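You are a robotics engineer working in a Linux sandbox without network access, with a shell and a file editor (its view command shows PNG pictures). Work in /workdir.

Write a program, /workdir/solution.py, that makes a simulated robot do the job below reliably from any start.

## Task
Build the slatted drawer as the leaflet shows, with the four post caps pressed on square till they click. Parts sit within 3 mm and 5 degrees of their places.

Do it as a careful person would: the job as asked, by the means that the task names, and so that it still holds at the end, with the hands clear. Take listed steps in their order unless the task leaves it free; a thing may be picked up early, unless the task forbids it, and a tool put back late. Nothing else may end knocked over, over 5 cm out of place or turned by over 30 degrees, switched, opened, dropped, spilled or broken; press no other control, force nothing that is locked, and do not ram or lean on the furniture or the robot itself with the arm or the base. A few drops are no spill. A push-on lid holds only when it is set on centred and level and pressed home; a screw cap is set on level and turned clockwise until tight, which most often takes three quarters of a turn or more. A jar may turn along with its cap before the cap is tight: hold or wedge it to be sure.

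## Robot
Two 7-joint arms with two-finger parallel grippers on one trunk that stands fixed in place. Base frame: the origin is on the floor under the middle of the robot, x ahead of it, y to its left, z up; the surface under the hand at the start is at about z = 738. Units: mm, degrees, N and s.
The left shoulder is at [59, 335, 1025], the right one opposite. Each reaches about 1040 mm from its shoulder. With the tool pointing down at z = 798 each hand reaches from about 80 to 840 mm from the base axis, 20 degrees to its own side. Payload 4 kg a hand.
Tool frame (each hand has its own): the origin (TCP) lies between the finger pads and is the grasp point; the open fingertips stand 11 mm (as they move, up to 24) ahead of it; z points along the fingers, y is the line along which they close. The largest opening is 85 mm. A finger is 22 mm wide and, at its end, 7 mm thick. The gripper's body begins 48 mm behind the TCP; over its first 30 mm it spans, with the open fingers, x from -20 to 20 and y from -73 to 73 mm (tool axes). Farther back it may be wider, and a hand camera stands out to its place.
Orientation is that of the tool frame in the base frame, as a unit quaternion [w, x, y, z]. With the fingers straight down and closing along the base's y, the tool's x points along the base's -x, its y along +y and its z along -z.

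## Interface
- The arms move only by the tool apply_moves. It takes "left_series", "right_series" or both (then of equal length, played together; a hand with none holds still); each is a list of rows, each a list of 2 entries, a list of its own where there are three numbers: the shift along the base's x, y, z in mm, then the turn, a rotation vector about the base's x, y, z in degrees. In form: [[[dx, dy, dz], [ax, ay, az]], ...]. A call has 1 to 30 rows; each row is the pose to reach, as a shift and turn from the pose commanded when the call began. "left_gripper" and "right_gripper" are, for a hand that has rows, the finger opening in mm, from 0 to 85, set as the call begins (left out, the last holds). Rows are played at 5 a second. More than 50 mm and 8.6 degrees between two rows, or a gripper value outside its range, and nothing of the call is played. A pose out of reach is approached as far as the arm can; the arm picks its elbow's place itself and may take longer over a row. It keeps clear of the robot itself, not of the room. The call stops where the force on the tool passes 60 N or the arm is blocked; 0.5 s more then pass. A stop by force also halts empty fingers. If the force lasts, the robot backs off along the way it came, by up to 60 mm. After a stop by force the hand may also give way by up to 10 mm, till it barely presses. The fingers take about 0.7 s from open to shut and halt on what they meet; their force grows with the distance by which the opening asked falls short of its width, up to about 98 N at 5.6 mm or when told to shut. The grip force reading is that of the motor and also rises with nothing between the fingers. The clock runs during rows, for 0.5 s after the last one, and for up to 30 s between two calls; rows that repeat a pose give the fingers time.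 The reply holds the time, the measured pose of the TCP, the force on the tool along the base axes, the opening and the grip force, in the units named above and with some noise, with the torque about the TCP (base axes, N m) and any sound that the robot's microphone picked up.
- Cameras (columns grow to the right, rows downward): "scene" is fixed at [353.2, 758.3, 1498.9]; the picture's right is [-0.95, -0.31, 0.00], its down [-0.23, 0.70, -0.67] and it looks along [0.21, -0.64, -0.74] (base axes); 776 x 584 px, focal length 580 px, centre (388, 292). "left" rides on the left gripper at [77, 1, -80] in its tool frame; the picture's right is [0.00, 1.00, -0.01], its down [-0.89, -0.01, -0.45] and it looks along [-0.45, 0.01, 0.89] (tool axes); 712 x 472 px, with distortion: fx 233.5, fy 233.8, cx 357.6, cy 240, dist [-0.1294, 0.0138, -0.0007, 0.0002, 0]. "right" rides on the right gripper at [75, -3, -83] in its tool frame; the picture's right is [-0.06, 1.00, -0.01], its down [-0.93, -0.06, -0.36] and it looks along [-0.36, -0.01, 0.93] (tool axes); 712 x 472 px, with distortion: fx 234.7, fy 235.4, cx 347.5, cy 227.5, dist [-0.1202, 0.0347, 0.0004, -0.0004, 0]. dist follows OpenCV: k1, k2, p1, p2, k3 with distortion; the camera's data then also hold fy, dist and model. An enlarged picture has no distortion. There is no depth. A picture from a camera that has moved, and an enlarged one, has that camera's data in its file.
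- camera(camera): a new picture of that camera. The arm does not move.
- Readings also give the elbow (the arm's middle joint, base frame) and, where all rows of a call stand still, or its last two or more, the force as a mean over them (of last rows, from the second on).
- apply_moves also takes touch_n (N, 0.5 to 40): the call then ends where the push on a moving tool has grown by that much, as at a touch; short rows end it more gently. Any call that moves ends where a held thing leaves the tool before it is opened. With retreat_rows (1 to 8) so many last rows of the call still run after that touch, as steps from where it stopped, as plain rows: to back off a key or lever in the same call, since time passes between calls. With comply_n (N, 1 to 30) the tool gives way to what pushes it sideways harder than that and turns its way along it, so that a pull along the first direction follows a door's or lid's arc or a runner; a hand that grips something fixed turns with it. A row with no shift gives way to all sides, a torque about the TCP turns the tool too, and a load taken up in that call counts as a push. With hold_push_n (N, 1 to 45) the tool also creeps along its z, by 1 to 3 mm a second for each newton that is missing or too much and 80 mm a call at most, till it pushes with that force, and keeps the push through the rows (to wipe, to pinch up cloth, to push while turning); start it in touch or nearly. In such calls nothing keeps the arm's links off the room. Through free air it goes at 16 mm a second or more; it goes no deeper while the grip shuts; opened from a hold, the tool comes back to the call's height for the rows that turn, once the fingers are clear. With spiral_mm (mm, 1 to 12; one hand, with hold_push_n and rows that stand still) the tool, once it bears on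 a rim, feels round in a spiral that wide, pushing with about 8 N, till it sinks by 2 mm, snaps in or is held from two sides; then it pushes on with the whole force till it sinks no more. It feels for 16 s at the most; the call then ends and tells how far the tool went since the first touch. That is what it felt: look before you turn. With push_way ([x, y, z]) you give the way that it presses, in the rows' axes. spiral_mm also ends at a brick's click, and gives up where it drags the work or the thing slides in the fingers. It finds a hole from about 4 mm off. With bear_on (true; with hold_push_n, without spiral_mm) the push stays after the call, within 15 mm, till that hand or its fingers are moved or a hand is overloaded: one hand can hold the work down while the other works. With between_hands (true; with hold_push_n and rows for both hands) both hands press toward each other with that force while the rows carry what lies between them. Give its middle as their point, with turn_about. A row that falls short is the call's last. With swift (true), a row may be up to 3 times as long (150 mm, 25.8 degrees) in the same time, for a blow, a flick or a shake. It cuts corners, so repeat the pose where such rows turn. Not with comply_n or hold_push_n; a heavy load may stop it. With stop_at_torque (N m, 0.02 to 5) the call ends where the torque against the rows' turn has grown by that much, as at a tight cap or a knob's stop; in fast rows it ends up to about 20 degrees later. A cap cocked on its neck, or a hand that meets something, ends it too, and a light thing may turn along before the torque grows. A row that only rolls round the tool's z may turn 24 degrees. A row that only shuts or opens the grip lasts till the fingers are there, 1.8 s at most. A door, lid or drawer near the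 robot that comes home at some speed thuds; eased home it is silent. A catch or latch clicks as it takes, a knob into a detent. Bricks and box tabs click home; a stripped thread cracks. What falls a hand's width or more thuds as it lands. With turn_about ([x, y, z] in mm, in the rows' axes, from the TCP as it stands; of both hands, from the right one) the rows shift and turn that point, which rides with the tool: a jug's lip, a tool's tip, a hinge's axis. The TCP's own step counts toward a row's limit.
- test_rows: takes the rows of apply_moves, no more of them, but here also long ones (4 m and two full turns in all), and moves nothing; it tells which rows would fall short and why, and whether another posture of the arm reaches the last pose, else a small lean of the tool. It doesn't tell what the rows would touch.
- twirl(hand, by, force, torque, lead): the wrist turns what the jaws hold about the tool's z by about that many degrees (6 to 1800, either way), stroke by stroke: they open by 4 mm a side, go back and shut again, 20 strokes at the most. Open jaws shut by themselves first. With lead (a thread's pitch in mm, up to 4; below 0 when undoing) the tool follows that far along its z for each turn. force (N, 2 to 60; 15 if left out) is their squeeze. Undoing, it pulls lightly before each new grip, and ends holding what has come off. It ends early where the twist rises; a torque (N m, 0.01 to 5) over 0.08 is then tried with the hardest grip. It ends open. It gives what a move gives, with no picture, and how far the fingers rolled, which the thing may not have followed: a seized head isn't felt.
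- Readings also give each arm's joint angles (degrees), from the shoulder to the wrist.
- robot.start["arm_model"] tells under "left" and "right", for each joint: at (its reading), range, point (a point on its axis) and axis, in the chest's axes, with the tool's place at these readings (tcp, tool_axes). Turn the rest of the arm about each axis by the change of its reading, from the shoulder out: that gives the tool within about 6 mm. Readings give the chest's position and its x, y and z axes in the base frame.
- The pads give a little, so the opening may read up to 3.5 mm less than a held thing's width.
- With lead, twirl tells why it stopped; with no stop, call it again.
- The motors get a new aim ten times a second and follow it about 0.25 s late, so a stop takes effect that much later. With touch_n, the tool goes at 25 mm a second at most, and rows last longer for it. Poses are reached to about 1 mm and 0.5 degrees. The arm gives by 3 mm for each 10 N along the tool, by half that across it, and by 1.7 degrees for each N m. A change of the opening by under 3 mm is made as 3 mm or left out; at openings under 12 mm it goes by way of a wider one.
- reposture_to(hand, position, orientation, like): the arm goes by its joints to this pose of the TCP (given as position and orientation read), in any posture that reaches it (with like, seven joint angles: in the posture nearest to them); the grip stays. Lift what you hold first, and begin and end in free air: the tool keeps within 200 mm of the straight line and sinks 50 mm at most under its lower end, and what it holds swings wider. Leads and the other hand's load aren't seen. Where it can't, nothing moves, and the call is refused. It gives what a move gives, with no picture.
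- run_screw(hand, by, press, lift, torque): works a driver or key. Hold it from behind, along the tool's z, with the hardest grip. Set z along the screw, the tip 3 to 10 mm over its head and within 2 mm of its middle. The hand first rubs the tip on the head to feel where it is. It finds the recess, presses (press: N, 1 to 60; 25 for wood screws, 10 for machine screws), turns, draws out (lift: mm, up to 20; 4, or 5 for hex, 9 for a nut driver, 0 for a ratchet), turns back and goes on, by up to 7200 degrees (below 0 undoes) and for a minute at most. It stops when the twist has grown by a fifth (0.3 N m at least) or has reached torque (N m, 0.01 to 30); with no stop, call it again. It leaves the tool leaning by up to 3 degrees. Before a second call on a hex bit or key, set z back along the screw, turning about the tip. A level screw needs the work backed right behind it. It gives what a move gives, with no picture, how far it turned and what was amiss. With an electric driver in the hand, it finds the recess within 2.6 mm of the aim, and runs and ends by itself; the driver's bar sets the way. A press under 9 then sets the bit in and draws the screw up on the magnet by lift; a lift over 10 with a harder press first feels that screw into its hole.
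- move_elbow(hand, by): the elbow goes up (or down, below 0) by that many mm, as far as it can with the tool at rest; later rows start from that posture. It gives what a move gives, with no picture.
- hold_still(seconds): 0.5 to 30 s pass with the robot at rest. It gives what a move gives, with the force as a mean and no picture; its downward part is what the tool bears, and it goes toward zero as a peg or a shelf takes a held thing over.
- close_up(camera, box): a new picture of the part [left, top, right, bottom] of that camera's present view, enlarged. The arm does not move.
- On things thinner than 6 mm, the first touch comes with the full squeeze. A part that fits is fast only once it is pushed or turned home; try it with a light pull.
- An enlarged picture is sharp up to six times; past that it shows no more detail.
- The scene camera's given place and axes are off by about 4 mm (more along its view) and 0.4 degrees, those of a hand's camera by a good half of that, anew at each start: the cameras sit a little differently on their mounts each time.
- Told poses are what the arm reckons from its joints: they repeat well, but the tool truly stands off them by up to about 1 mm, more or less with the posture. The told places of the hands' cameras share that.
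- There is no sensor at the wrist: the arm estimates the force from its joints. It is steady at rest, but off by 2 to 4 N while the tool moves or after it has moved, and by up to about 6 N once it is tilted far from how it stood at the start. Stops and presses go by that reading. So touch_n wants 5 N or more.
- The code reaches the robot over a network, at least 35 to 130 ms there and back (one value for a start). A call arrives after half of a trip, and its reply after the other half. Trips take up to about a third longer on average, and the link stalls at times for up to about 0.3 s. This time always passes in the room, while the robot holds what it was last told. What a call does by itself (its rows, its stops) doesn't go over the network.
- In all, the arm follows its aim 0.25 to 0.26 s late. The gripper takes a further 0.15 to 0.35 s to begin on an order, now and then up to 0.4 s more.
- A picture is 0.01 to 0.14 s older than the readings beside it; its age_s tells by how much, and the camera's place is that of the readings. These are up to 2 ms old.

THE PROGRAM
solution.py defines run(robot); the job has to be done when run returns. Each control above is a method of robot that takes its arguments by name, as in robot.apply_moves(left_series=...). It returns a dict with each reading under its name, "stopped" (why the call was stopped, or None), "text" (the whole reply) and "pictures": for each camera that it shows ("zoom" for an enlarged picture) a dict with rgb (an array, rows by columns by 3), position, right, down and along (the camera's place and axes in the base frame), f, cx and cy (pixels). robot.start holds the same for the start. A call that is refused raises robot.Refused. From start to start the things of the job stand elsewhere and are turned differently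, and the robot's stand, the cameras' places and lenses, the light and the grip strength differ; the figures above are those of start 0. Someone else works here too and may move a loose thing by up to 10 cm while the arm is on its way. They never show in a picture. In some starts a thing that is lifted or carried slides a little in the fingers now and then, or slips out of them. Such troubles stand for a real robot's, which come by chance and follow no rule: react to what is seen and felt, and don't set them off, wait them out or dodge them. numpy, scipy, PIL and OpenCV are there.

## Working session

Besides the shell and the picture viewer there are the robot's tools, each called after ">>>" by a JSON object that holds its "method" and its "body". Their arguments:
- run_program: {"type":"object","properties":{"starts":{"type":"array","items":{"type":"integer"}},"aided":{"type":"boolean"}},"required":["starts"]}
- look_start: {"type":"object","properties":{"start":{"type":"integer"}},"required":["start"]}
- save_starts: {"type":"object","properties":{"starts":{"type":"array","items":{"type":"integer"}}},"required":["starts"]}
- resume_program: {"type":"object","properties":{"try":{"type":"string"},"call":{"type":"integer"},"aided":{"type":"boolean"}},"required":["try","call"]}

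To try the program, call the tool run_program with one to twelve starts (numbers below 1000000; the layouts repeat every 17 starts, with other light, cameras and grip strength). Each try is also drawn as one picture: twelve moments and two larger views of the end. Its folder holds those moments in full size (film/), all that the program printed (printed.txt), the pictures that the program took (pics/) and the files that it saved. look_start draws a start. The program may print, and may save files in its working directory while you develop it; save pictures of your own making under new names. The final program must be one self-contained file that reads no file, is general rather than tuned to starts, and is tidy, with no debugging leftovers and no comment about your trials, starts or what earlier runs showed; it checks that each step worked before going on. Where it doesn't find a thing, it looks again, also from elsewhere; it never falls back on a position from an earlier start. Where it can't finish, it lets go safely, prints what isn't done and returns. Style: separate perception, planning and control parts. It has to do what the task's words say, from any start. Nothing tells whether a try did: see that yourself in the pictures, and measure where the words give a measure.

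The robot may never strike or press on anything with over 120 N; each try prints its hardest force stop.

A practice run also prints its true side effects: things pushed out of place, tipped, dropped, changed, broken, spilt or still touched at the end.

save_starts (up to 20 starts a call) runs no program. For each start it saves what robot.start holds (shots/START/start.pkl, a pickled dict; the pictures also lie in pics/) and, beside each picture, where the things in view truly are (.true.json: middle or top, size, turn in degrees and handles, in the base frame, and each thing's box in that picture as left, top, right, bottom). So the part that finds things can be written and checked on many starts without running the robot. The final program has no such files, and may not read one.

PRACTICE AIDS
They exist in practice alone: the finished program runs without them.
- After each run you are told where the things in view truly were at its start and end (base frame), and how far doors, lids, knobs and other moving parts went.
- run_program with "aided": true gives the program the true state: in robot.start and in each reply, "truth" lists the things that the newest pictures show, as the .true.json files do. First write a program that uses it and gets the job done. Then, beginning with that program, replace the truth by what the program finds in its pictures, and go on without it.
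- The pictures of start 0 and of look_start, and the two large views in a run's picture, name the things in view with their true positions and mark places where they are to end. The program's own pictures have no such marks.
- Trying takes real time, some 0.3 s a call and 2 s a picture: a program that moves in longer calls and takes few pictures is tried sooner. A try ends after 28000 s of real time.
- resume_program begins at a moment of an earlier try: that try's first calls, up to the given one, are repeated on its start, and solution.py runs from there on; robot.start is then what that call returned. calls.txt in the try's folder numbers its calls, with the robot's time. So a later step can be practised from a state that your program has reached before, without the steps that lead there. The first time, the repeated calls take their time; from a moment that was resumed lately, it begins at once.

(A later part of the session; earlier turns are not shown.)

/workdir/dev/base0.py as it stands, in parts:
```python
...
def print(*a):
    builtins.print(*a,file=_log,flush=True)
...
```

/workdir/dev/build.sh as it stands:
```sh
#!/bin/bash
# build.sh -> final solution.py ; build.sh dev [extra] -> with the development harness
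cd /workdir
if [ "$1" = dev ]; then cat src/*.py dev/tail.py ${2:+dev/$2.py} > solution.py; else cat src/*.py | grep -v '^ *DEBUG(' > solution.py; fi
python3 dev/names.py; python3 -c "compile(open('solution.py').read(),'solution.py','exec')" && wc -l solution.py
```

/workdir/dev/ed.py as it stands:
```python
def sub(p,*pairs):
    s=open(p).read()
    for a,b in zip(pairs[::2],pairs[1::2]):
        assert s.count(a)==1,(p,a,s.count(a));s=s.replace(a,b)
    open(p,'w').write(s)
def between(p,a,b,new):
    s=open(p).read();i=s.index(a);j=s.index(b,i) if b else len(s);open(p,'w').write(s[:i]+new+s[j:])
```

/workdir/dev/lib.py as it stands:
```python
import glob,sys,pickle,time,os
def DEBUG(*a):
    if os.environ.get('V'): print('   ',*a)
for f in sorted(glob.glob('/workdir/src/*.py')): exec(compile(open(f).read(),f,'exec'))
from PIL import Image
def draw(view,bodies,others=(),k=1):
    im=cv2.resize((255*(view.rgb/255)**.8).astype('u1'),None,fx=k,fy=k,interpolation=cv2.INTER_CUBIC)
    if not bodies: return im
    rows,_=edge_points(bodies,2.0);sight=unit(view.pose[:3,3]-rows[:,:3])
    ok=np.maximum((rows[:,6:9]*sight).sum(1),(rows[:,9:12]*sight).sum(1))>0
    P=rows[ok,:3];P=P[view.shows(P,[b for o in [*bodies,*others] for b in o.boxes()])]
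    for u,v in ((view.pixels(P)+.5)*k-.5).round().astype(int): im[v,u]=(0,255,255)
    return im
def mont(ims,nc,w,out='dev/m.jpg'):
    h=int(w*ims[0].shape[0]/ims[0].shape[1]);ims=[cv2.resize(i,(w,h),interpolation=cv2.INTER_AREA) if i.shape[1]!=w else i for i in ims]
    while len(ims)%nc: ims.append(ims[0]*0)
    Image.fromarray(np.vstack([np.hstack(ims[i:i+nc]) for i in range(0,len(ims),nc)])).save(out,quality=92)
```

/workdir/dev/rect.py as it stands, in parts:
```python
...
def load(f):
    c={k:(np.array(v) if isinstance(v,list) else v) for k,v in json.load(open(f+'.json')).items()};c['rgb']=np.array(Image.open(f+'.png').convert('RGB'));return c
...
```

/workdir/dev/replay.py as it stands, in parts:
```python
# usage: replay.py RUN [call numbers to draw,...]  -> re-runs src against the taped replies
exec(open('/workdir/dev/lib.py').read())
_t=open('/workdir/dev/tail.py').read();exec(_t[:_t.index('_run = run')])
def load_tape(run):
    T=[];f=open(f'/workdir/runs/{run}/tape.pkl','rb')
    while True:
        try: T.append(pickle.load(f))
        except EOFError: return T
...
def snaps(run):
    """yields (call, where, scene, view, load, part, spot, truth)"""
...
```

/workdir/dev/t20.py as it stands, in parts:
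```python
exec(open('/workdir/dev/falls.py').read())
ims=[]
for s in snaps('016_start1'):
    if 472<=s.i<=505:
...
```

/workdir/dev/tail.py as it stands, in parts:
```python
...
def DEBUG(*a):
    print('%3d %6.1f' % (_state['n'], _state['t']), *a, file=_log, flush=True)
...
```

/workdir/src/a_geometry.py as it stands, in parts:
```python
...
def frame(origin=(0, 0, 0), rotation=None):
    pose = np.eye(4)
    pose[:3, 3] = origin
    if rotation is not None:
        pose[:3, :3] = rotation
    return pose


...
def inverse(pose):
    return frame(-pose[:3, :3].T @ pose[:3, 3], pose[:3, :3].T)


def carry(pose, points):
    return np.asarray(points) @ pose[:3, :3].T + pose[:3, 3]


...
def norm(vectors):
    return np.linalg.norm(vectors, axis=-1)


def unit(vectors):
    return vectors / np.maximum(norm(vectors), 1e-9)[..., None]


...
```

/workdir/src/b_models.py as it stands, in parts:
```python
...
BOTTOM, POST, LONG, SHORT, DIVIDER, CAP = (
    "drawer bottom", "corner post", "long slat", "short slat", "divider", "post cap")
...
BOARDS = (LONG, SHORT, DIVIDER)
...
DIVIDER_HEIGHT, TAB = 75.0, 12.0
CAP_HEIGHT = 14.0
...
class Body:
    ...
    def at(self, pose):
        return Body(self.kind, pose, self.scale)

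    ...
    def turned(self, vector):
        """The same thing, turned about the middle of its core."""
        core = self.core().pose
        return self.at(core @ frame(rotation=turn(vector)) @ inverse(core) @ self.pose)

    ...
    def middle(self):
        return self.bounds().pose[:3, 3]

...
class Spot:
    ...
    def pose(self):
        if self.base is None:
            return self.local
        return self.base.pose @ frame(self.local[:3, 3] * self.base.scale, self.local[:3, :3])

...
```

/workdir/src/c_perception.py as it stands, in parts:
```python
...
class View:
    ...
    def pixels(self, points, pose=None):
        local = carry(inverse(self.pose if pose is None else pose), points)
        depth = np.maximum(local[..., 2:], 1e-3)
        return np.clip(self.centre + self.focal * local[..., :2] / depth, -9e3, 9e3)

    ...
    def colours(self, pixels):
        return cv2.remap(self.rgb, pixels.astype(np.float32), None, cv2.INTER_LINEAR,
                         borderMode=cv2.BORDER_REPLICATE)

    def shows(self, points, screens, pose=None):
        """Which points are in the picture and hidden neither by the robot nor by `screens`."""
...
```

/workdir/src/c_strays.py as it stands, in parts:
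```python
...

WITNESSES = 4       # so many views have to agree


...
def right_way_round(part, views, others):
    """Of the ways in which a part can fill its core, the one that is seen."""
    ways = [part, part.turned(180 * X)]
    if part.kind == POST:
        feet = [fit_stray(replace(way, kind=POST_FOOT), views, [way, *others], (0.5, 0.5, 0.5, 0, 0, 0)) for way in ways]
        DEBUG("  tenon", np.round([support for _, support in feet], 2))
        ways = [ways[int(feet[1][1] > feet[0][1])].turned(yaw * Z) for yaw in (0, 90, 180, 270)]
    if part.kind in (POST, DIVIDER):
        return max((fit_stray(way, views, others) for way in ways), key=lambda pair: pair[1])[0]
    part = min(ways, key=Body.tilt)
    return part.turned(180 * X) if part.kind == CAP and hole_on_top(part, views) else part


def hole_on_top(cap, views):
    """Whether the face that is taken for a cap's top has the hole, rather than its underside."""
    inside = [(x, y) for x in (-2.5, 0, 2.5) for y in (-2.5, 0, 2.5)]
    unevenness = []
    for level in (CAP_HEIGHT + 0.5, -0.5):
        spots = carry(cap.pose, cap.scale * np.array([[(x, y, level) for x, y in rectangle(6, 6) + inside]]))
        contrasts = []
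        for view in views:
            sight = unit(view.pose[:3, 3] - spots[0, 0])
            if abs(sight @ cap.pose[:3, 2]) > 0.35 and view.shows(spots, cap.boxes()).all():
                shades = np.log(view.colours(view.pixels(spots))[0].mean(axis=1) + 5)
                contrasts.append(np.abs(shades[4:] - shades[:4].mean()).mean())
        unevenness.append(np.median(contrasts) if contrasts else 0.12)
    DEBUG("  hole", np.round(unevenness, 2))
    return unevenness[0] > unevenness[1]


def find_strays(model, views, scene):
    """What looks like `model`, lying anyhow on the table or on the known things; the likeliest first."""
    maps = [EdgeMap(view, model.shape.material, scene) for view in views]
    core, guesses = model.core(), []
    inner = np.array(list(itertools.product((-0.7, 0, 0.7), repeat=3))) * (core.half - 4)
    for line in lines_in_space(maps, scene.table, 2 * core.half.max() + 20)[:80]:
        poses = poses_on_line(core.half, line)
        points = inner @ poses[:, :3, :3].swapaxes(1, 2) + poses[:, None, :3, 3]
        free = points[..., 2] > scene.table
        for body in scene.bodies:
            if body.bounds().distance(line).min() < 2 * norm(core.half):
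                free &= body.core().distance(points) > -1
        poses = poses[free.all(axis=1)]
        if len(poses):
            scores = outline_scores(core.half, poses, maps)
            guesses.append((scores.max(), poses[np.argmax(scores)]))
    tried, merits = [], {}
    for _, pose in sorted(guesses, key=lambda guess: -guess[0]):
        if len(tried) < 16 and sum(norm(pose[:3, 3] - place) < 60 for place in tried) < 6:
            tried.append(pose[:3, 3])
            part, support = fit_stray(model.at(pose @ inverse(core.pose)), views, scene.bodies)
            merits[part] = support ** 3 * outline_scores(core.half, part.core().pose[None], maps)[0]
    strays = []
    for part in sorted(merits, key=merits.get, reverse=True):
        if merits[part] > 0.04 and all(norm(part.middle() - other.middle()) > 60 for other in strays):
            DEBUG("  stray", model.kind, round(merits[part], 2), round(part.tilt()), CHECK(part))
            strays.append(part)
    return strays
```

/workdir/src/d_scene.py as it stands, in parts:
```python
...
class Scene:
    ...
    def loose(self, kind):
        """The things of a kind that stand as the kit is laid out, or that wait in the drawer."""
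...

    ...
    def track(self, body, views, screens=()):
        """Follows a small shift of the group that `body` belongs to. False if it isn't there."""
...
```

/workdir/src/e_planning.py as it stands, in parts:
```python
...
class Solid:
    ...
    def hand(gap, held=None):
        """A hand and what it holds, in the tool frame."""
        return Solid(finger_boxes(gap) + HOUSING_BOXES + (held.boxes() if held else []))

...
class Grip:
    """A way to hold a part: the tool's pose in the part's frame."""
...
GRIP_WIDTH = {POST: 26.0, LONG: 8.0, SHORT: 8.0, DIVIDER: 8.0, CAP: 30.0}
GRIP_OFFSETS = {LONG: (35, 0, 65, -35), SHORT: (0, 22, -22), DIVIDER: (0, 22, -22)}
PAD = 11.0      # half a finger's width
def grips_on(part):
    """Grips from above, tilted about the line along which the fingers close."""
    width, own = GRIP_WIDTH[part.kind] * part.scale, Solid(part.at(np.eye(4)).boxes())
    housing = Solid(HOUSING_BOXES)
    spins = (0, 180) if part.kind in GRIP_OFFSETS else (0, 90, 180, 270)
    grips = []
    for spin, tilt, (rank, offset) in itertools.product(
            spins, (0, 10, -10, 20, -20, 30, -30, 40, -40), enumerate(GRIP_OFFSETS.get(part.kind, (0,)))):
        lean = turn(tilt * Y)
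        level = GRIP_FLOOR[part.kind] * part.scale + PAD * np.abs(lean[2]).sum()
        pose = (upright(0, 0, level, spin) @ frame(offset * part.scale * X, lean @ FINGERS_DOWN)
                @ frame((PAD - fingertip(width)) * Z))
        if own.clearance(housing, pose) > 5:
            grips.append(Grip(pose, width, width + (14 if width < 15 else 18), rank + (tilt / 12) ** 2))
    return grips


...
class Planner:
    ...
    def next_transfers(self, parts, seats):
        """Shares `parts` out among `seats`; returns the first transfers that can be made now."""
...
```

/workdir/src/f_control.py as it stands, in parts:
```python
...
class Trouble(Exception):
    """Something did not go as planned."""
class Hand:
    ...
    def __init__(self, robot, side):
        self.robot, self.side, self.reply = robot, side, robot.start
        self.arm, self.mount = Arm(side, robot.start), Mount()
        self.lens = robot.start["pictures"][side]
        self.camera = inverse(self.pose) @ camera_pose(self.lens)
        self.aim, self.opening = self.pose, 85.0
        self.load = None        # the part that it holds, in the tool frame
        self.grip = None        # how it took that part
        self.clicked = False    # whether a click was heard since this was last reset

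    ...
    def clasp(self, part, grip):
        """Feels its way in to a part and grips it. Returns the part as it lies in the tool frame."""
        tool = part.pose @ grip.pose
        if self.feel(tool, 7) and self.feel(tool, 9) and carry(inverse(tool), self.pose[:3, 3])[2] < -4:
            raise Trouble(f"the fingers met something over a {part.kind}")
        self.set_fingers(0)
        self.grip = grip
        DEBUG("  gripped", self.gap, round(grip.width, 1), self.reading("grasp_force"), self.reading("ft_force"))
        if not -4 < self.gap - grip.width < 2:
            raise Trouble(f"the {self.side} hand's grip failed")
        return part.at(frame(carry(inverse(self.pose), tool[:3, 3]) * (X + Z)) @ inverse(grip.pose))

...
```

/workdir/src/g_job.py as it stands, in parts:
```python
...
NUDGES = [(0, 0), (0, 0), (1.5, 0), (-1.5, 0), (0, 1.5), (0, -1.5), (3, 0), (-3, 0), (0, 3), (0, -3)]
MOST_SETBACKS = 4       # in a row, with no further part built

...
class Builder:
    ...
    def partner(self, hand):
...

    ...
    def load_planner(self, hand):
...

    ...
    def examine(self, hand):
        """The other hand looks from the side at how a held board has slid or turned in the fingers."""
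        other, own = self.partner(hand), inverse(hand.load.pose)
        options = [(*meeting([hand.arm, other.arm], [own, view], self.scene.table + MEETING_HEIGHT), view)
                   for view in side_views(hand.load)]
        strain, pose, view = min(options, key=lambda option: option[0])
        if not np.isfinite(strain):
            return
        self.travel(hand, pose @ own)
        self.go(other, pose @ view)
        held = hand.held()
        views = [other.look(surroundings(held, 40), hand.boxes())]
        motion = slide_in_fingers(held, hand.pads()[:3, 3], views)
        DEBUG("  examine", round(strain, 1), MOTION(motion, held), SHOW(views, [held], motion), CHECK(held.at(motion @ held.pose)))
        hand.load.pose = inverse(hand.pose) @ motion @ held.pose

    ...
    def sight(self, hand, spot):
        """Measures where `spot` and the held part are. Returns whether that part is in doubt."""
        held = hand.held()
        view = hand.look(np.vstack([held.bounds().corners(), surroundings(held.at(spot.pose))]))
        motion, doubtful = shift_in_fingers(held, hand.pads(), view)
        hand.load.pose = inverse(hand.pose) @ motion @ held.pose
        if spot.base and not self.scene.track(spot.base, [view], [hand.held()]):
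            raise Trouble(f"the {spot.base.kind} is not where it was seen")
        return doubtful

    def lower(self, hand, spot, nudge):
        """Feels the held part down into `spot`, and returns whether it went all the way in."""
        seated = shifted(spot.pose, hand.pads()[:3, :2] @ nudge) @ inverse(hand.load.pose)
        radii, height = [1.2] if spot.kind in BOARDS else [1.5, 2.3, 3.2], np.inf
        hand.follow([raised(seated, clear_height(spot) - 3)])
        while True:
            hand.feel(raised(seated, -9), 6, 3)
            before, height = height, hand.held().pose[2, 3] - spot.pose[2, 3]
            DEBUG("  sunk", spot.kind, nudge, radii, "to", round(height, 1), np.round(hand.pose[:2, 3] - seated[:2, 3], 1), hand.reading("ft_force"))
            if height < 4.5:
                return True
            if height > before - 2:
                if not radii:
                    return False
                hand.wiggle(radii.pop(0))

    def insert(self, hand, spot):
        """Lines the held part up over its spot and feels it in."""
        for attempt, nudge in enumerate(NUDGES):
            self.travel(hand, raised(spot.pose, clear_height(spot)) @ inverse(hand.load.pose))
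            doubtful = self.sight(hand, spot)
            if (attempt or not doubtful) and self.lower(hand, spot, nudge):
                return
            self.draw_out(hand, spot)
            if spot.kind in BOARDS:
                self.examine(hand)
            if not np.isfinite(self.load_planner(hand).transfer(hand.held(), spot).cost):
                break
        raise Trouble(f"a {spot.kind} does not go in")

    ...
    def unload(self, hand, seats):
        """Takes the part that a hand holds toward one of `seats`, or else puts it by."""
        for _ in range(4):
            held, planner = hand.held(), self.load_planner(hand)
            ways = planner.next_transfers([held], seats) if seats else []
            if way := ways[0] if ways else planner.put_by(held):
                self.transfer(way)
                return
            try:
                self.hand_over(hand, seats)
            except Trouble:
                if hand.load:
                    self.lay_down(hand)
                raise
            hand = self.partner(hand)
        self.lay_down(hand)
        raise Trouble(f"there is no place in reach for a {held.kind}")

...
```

```bash
cd /workdir && cat > dev/t21.py <<'E'
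exec(open('/workdir/dev/falls.py').read())
P=[]
def patch(tag,cap,v):
    g=np.linspace(-11,11,45);x,y=np.meshgrid(g,g)
    for level in (CAP_HEIGHT,0):
        sp=carry(cap.pose,cap.scale*np.dstack([x,y,x*0+level]));sight=unit(v.pose[:3,3]-sp[22,22])@cap.pose[:3,2]*(1 if level else -1)
        if sight>0.2 and v.shows(sp,[]).mean()>.9: P.append((tag,round(sight,2),v.colours(v.pixels(sp))))
for run in sorted(glob.glob('runs/01[3-6]*')):
  if not os.path.exists(run+'/tape.pkl'): continue
  ss=list(snaps(run[5:]))
  for s in ss:
    if s.where[0]=='sight' and s.load.kind==CAP:
        b=s.load.at(s.tool@s.load.pose);T=[t for t in s.truth if t['name']==CAP and norm(b.middle()-t['centre'])<9]
        patch('H sight' if T and T[0]['tilt']>90 else 'sight',b,s.mk())
    if s.where[0]=='seize' and s.part.kind==CAP: patch('seize',s.part,s.mk())
  if '014' in run:
    S=[s.S for s in ss if s.where[0]=='seize'][0]
    for s in ss[:16]:
        v=s.mk()
        for c in S.loose(CAP)[:2]: patch('survey',c,v)
ss=[s for s in snaps('016_start1') if 440<=s.i<=485];cap=ss[-1].part
for s in ss:
    v=s.mk();patch(('H ' if (v.pose[:3,3]-cap.middle())@cap.pose[:3,2]>0 else '')+'edge '+s.where[0],cap,v)
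pickle.dump(P,open('/tmp/holes.pkl','wb'));print(Counter(p[0] for p in P))
E
OMP_NUM_THREADS=1 python3 dev/t21.py; cat > dev/t22.py <<'E'
exec(open('/workdir/dev/lib.py').read())
P=pickle.load(open('/tmp/holes.pkl','rb'));R={};ims=[]
def score(p):
    s=np.log(p.mean(axis=2)+5);d=cv2.GaussianBlur(s,(0,0),1.5)-cv2.GaussianBlur(s,(0,0),4)
    return d[10:35,10:35].std()
for tag,sight,p in P:
    if sight>.35: R.setdefault(tag,[]).append((score(p),sight,p))
for k,v in R.items():
    v.sort(key=lambda a:a[0]*(1 if k[0]=='H' else -1));print(k,len(v),np.round(np.percentile([a[0] for a in v],[0,10,50,90,100]),3))
    for a in v[:4]:
        im=cv2.resize(np.uint8(np.clip(a[2]*110/a[2].mean(),0,255)),(135,135));cv2.putText(im,'%s'%k,(2,12),0,.4,(255,0,0),1);cv2.putText(im,'%.3f %.2f'%a[:2],(2,130),0,.4,(255,0,0),1);ims.append(im)
mont(ims,8,135)
E
python3 dev/t22.py
```

```text
Counter({'survey': 151, 'seize': 64, 'sight': 49, 'H sight': 30, 'H edge survey': 2, 'H edge close_in': 2, 'edge survey': 1, 'H edge views_round': 1, 'edge views_round': 1})
seize 64 [0.004 0.006 0.008 0.016 0.031]
sight 49 [0.004 0.011 0.016 0.032 0.057]
survey 151 [0.001 0.003 0.006 0.017 0.064]
H sight 30 [0.138 0.151 0.162 0.222 0.243]
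H edge views_round 1 [0.153 0.153 0.153 0.153 0.153]
H edge close_in 2 [0.158 0.16  0.164 0.168 0.169]
```

View /workdir/dev/m.jpg

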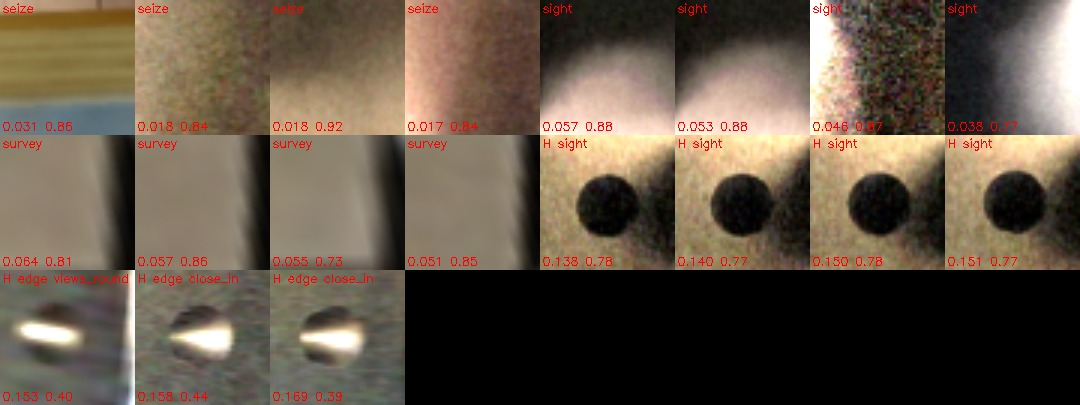

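```bash
cd /workdir && cat > /tmp/e.py <<'E'
exec(open('/workdir/dev/ed.py').read())
between('src/c_strays.py','def hole_on_top','def find_strays','''def hole_on_top(cap, views):
    """Whether the face that is taken for a cap's top has the hole, rather than its underside."""
    x, y = np.mgrid[-11:11.5:0.5, -11:11.5:0.5]
    detail = []
    for level, facing in ((CAP_HEIGHT, 1), (0, -1)):
        face, contrasts = carry(cap.pose, cap.scale * np.dstack([x, y, np.full_like(x, level)])), []
        for view in views:
            if facing * unit(view.pose[:3, 3] - cap.middle()) @ cap.pose[:3, 2] > 0.38 and view.shows(face, []).all():
                shade = np.log(view.colours(view.pixels(face)).mean(axis=2) + 5)
                fine = cv2.GaussianBlur(shade, (0, 0), 1.5) - cv2.GaussianBlur(shade, (0, 0), 4)
                contrasts.append(fine[10:-10, 10:-10].std())
        detail.append(np.median(contrasts) if contrasts else HOLE_CONTRAST)
    DEBUG("  hole", np.round(detail, 3))
    return detail[0] > detail[1]


''')
sub('src/c_strays.py','WITNESSES = 4       # so many views have to agree','WITNESSES = 4           # so many views have to agree\nHOLE_CONTRAST = 0.085   # more than a plain face shows, and less than one with a hole')
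E
python3 /tmp/e.py; f(){ awk -v a=$2 -v b=$3 '$1>=a && $1<=b' runs/$1/log.txt | sed -E 's/side view \[[^]]*\]/side view/' | cut -c1-150; echo; }; f 016_start0 228 250; f 016_start0 296 312; f 016_start3 350 365; f 016_start4 222 240
```

```text
230  472.5   sunk long slat (0, 0) [1.2] to 0.2 [ 0.5 -0.4] [-0.2, 0.3, 0.5]
233  475.7   track drawer bottom 0.93 0.89 [0.1 0.3 -0.7 | -0.1 0.2 -0.1] [0.1 0.1 0.1] 
233  475.7   confirm long slat 0.98 0.97 0.3 0.1 err(-0.3 -0.1 -0.4, 0.4 tilt 0) 
233  475.7 TRANSFER long slat left tilt 0 cost 2.5 seat [  0. -71.   0.]
235  482.9   track long rack 0.92 0.77 [-0.4 -0.0 -1.0 | -0.0 -0.0 0.1] [0.1 0.1 0.1] 
235  482.9   pinpoint long slat 0.99 0.92 [0.1 0.3 -0.0 | -0.0 -0.0 -0.1] [0.3 0.1] err(-0.1 -0.3 -0.5, -0.0 tilt 0) 
238  488.6   gripped 7.7 7.6 97.4 [-0.4, -0.9, 1.3]
241  496.8   load long slat 0.81 [0.5 -0.2 -3.4 | 0.0 5.1 0.1]
241  496.8   track drawer bottom 0.84 0.77 [5.2 0.4 -1.8 | -0.1 -0.0 -3.3] [0.1 0.1 0.2] 
244  504.7   side view [-3.7 -0.7 -8.8 | -0.1 -25.1 0.1]
244  504.7   examine 0.0 [4.0 -15.5 -15.5 | 0.0 -17.7 17.7]  err(-0.1 0.5 -0.0, 0.2 tilt 50)
244  504.7 TROUBLE a long slat does not go in

297  600.1   load long slat 0.92 [-0.8 -0.5 -2.6 | 0.1 -0.5 0.0]
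297  600.1   track drawer bottom 0.83 0.71 [0.5 -0.8 -1.8 | 0.1 -0.1 -0.2] [0.1 0.1 0.1] 
299  603.7   sunk long slat (0, 0) [1.2] to 88.6 [0.6 0.2] [-0.9, 1.6, 2.6]
300  605.1   sunk long slat (0, 0) [1.2] to 87.0 [ 0.3 -0.1] [0.8, -0.3, 0.6]
303  615.2   sunk long slat (0, 0) [] to 24.4 [ 0.9 -1.1] [0.5, -0.3, 3.0]
304  616.4   sunk long slat (0, 0) [] to 24.4 [ 0.9 -0.9] [1.3, 0.3, 2.8]
309  628.9   side view [0.8 -0.8 -0.3 | 0.2 24.0 0.2]
309  628.9   examine 0.0 [-11.0 10.3 10.2 | 0.1 16.9 -17.0]  err(0.3 -0.1 -0.1, -0.3 tilt 45)
312  636.7   load long slat 0.98 [-0.1 0.3 1.1 | 0.1 0.7 0.2]
312  636.7   track drawer bottom 0.91 0.91 [0.3 0.5 -2.1 | 0.1 -0.1 -0.1] [0.1 0.1 0.2] 

351  702.7   load short slat 1.0 [-0.5 0.4 1.0 | -0.0 -0.9 -0.1]
351  702.7   track drawer bottom 0.84 0.83 [0.1 -0.9 -1.1 | 0.1 0.0 0.1] [0.1 0.1 0.1] 
353  706.2   sunk short slat (0, 0) [1.2] to 45.8 [-0.1  0.3] [1.1, -0.3, -1.0]
354  708.0   sunk short slat (0, 0) [1.2] to 38.1 [-0.2  0.6] [0.0, 0.0, -1.1]
355  709.1   sunk short slat (0, 0) [1.2] to 37.6 [-0.4  0.8] [0.2, 0.4, 0.4]
357  716.0   sunk short slat (0, 0) [] to 10.8 [0.3 0.2] [-0.3, -0.3, 0.4]
358  717.2   sunk short slat (0, 0) [] to 10.9 [-0.1  0.2] [-1.1, 0.0, -0.4]
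362  728.2   side view [1.4 -0.5 -0.5 | -0.3 23.6 -0.8]
362  728.2   examine 0.0 [-1.1 -6.6 6.7 | -0.1 16.8 16.7]  err(0.1 0.3 -1.4, 0.0 tilt 49)
365  736.0   load short slat 0.92 [0.0 0.1 -0.9 | 0.0 0.8 -0.0]
365  736.0   track drawer bottom 0.75 0.68 [-0.7 0.3 -0.7 | -0.1 0.1 -0.3] [0.1 0.1 0.2] 

223  448.1    ! reposture_to 
225  450.9   load short slat 0.93 [0.2 -0.2 -1.4 | -0.1 1.4 0.1]
225  450.9   track drawer bottom 0.91 0.87 [0.2 0.6 -0.9 | -0.1 -0.0 0.0] [0.1 0.1 0.1] 
227  454.1   sunk short slat (0, 0) [1.2] to 95.0 [0.6 0.2] [-0.2, 0.0, 2.6]
228  455.2   sunk short slat (0, 0) [1.2] to 94.7 [1.1 0.2] [-0.5, -0.2, 1.8]
231  464.7   sunk short slat (0, 0) [] to 33.3 [0.  0.2] [-0.5, 0.8, 1.2]
232  465.9   sunk short slat (0, 0) [] to 33.1 [-0.1  0.1] [0.0, -0.6, 2.1]
236  476.2   side view [-3.1 -0.1 2.7 | 0.0 -24.7 -0.7]
236  476.2   examine 0.0 [5.2 3.6 -3.6 | 0.1 -17.5 -17.4]  err(-0.6 -0.5 0.4, -0.0 tilt 54)
236  476.2 TROUBLE a short slat does not go in
```

```bash
cd /workdir && cat > dev/ins.py <<'E'
import glob,re,sys
from collections import Counter,defaultdict
for pat in sys.argv[1:]:
  C=defaultdict(Counter)
  for f in sorted(glob.glob('/workdir/runs/%s*/log.txt'%pat)):
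    seq=[]
    for l in open(f):
        m=re.match(r'\s*(\d+).*sunk (\D+) \((.*?)\) \[(.*?)\] to (\S+)',l)
        if m: seq.append((m[2],m[3],m[4],float(m[5]),m[1]))
        elif seq and '!' not in l:
            k='clean' if len(seq)==1 else ('retry' if seq[0][2]==seq[-1][2] else 'wiggle') if seq[-1][3]<4.5 else 'FAIL'
            C[seq[0][0]][k]+=1
            if k in('FAIL','wiggle') and 'post' not in seq[0][0]: print(f.split('/')[-2],seq[0][4],seq[0][:2],k,[s[3] for s in seq])
            seq=[]
  print(pat,{k:dict(v) for k,v in C.items()})
E
python3 dev/ins.py 011 014 016; cat > /tmp/t.py <<'E'
exec(open('/workdir/dev/replay.py').read())
T=load_tape('016_start0')
for i in range(236,245):
    n,k,r=T[i];print(i,n,r.get('left_position'),r.get('left_ft_force'),r.get('stopped'),[(t['name'][:6],t['centre'],t['yaw'],t['tilt']) for t in r.get('truth') or [] if t['name']==BOTTOM or t['name']==LONG and t['centre'][2]>795])
E
python3 /tmp/t.py
```

```text
011 {}
014_start104 212 ('long slat', '0, 0') FAIL [97.2, 96.9, 96.1]
014_start107 195 ('long slat', '0, 0') FAIL [45.7, 46.2, 44.3]
014_start111 338 ('long slat', '0, 0') FAIL [15.1, 15.2, 15.0]
014_start111 351 ('long slat', '0, 0') FAIL [14.4, 14.2, 14.3]
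014_start113 151 ('long slat', '0, 0') FAIL [86.0, 86.0, 85.1]
014_start113 163 ('long slat', '0, 0') FAIL [89.2, 78.0, 76.5, 23.0, 23.0]
014_start116 259 ('divider', '0, 0') wiggle [9.7, 9.2, 0.3]
014 {'corner post': {'clean': 31, 'wiggle': 9, 'retry': 7, 'FAIL': 1}, 'short slat': {'clean': 42, 'retry': 1}, 'long slat': {'clean': 44, 'FAIL': 6}, 'divider': {'clean': 19, 'retry': 1, 'wiggle': 1}, 'post cap': {'clean': 32}}
016_start0 286 ('long slat', '0, 0') FAIL [13.2, 12.9, 5.2, 4.7]
016_start0 299 ('long slat', '0, 0') FAIL [88.6, 87.0, 24.4, 24.4]
016_start0 438 ('long slat', '0, 0') wiggle [5.0, 4.6, 1.8]
016_start1 307 ('short slat', '0, 0') FAIL [82.5, 82.5, 82.4]
016_start3 353 ('short slat', '0, 0') FAIL [45.8, 38.1, 37.6, 10.8, 10.9]
016_start4 227 ('short slat', '0, 0') FAIL [95.0, 94.7, 33.3, 33.1]
016 {'corner post': {'clean': 14, 'wiggle': 2, 'retry': 2}, 'short slat': {'clean': 16, 'FAIL': 3}, 'long slat': {'clean': 13, 'FAIL': 2, 'retry': 2, 'wiggle': 1}, 'divider': {'clean': 5}, 'post cap': {'clean': 8, 'FAIL': 30}}
236 apply_moves [503.1, 420.3, 820.2] [-0.3, 1.5, 1.5] None [('drawer', [531.0, 40.0, 747.0], -85.0, 0)]
237 apply_moves [503.2, 420.6, 794.1] [-0.5, -0.9, 1.2] None [('drawer', [531.0, 40.0, 747.0], -85.0, 0)]
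238 apply_moves [503.2, 420.6, 794.3] [-0.4, -0.9, 1.3] None [('drawer', [531.0, 40.0, 747.0], -85.0, 0)]
239 apply_moves [503.7, 420.7, 827.6] [0.7, -0.8, -1.7] None [('drawer', [531.0, 40.0, 747.0], -85.0, 0)]
240 apply_moves [600.9, 14.2, 905.7] [-1.1, -1.6, -0.2] None [('drawer', [536.0, 41.0, 747.0], -88.0, 0), ('long s', [598.0, 44.0, 865.0], -84.0, 21)]
241 close_up None None None [('drawer', [536.0, 41.0, 747.0], -88.0, 0), ('long s', [598.0, 44.0, 865.0], -84.0, 21)]
242 apply_moves [520.2, 0.6, 1008.4] [-0.4, 0.4, -1.8] None [('drawer', [536.0, 41.0, 747.0], -88.0, 0), ('long s', [491.0, -32.0, 976.0], 18.0, 50)]
243 apply_moves [520.3, 0.6, 1008.3] [0.9, -0.3, -1.3] None [('drawer', [536.0, 41.0, 747.0], -88.0, 0), ('long s', [491.0, -32.0, 976.0], 18.0, 50)]
244 close_up None None None [('drawer', [536.0, 41.0, 747.0], -88.0, 0), ('long s', [491.0, -32.0, 976.0], 18.0, 50)]
```

```bash
cd /workdir; cat > /tmp/t.py <<'E'
exec(open('/workdir/dev/replay.py').read())
for run in sorted(glob.glob('runs/01[1-6]*')):
  if not os.path.exists(run+'/tape.pkl'): continue
  prev=None;out=[];n=0
  try:
   for s in snaps(run[5:]):
    if s.where[0]=='sight' and prev=='seize':
        b=s.load.at(s.tool@s.load.pose);T=[t for t in s.truth if t['name']==b.kind and norm(b.middle()-t['centre'])<35];n+=1
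        if T:
            e=b.middle()-T[0]['centre'];off=np.round(inverse(s.load.pose)[0,3])
            if T[0]['tilt']%180>2 and T[0]['tilt']<177 or norm(e)>3.3: out.append('%d %s off %d e %s tilt %d'%(s.i,b.kind[:6],off,np.round(e),T[0]['tilt']))
    prev=s.where[0]
  except Exception as e: print(e)
  print(run[5:],n,out)
E
OMP_NUM_THREADS=1 python3 /tmp/t.py
```

```text
011_start0 18 []
011_start1 18 ['273 short  off 0 e [ 0. -1.  6.] tilt 0']
011_start10 18 []
011_start13 8 []
011_start2 3 []
011_start3 18 []
011_start4 11 []
011_start5 3 []
011_start6 13 ['199 short  off 0 e [-0. -0.  4.] tilt 1', '259 long s off 34 e [-14.   3.   3.] tilt 4']
011_start7 7 []
011_start8 18 []
011_start9 1 ['99 corner off 0 e [-2.  0. -7.] tilt 1']
012_start13 5 []
012_start2 5 []
012_start4 5 ['98 corner off 0 e [-1. -0. 10.] tilt 0']
013_start13 18 []
013_start2 5 []
013_start4 18 []
014_start102 18 []
014_start104 18 ['236 divide off 0 e [-0. -0. -4.] tilt 0']
014_start106 18 ['80 corner off 0 e [-1.  0.  9.] tilt 0']
014_start107 18 ['166 short  off 0 e [ 0. -1.  4.] tilt 1', '193 long s off 35 e [-0.  2. 18.] tilt 10']
014_start108 3 []
014_start109 18 []
014_start111 12 []
014_start113 18 ['149 long s off 35 e [-1. -0.  4.] tilt 4', '244 short  off 0 e [-1. -0.  4.] tilt 0']
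014_start114 18 []
014_start116 14 []
014_start117 14 []
014_start118 18 []
015_start0 2 []
015_start1 7 ['164 long s off 32 e [-0.  0.  3.] tilt 5']
015_start10 2 []
015_start11 3 []
015_start12 2 []
015_start14 2 []
015_start3 2 []
015_start4 2 []
015_start6 12 ['109 corner off 0 e [ 0. -1.  4.] tilt 1', '194 divide off 0 e [0. 0. 4.] tilt 0']
015_start7 10 []
015_start8 2 ['80 corner off 0 e [-1.  1.  4.] tilt 0']
015_start9 10 ['163 long s off 34 e [-1.  0.  1.] tilt 3', '181 divide off 0 e [-1. -0.  4.] tilt 0']
016_start0 16 ['241 long s off 33 e [-1.  3. 17.] tilt 21', '393 long s off 62 e [-0. -0.  4.] tilt 4', '436 long s off 33 e [-1.  0.  1.] tilt 3']
016_start1 13 ['203 long s off 33 e [0. 1. 3.] tilt 4', '374 long s off 32 e [0. 1. 6.] tilt 7']
016_start3 11 []
016_start4 15 ['79 corner off 0 e [-1. -0. 10.] tilt 1', '137 long s off 36 e [-0. -0.  4.] tilt 5']
```

```bash
cd /workdir && cat > /tmp/e.py <<'E'
exec(open('/workdir/dev/ed.py').read())
sub('src/e_planning.py','GRIP_OFFSETS = {LONG: (35, 0, 65, -35), SHORT','GRIP_OFFSETS = {LONG: (0, 22, -22, 55, -55), SHORT',
'''    for spin, tilt, (rank, offset) in itertools.product(
            spins, (0, 10, -10, 20, -20, 30, -30, 40, -40), enumerate(GRIP_OFFSETS.get(part.kind, (0,)))):''',
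'''    for spin, tilt, offset in itertools.product(spins, range(-40, 41, 10), GRIP_OFFSETS.get(part.kind, (0,))):''',
'''            grips.append(Grip(pose, width, width + (14 if width < 15 else 18), rank + (tilt / 12) ** 2))''',
'''            grips.append(Grip(pose, width, width + (14 if width < 15 else 18), abs(offset) / 8 + (tilt / 12) ** 2))''')
sub('src/c_strays.py','''    if part.kind in (POST, DIVIDER):
        return max(''','''    if part.kind == DIVIDER:
        ways = [way.at(way.pose @ frame(shift * part.scale * Z)) for way in ways for shift in (0, TAB, -TAB)]
    if part.kind in (POST, DIVIDER):
        return max(''')
sub('src/f_control.py','''        self.clicked = False    # whether''','''        self.misses = 0         # how often that part has failed to go in
        self.clicked = False    # whether''','''        self.grip = grip
''','''        self.grip, self.misses = grip, 0
''')
sub('src/g_job.py','''        other, own = self.partner(hand), inverse(hand.load.pose)
''','''        if hand.load.kind not in BOARDS:
            return
        other, own = self.partner(hand), inverse(hand.load.pose)
''','''            if spot.kind in BOARDS:
                self.examine(hand)
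''','''            self.examine(hand)
''','''        raise Trouble(f"a {spot.kind} does not go in")''','''        hand.misses += 1
        raise Trouble(f"a {spot.kind} does not go in")''',
'''        if spot.base and not self.scene.track(spot.base''','''        if held.kind == CAP and hole_on_top(hand.held(), [view]):
            hand.load = hand.load.turned(180 * X)
            raise Trouble("a cap is held upside down")
        if spot.base and not self.scene.track(spot.base''',
'''                if not radii:
                    return False''','''                if not radii or (spot.kind in BOARDS and height > 1.3 * TAB):
                    return False''',
'''        for _ in range(4):
            held, planner = hand.held(), self.load_planner(hand)
            ways = planner.next_transfers([held], seats) if seats else []
''','''        for _ in range(4 if hand.misses < 3 else 0):
            self.examine(hand)
            held, planner = hand.held(), self.load_planner(hand)
            ways = planner.next_transfers([held], seats) if seats and hand.misses < 2 else []
''','MOST_SETBACKS = 4 ','MOST_SETBACKS = 6 ')
E
python3 /tmp/e.py; dev/build.sh dev x5
```

```text
2487 solution.py
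```

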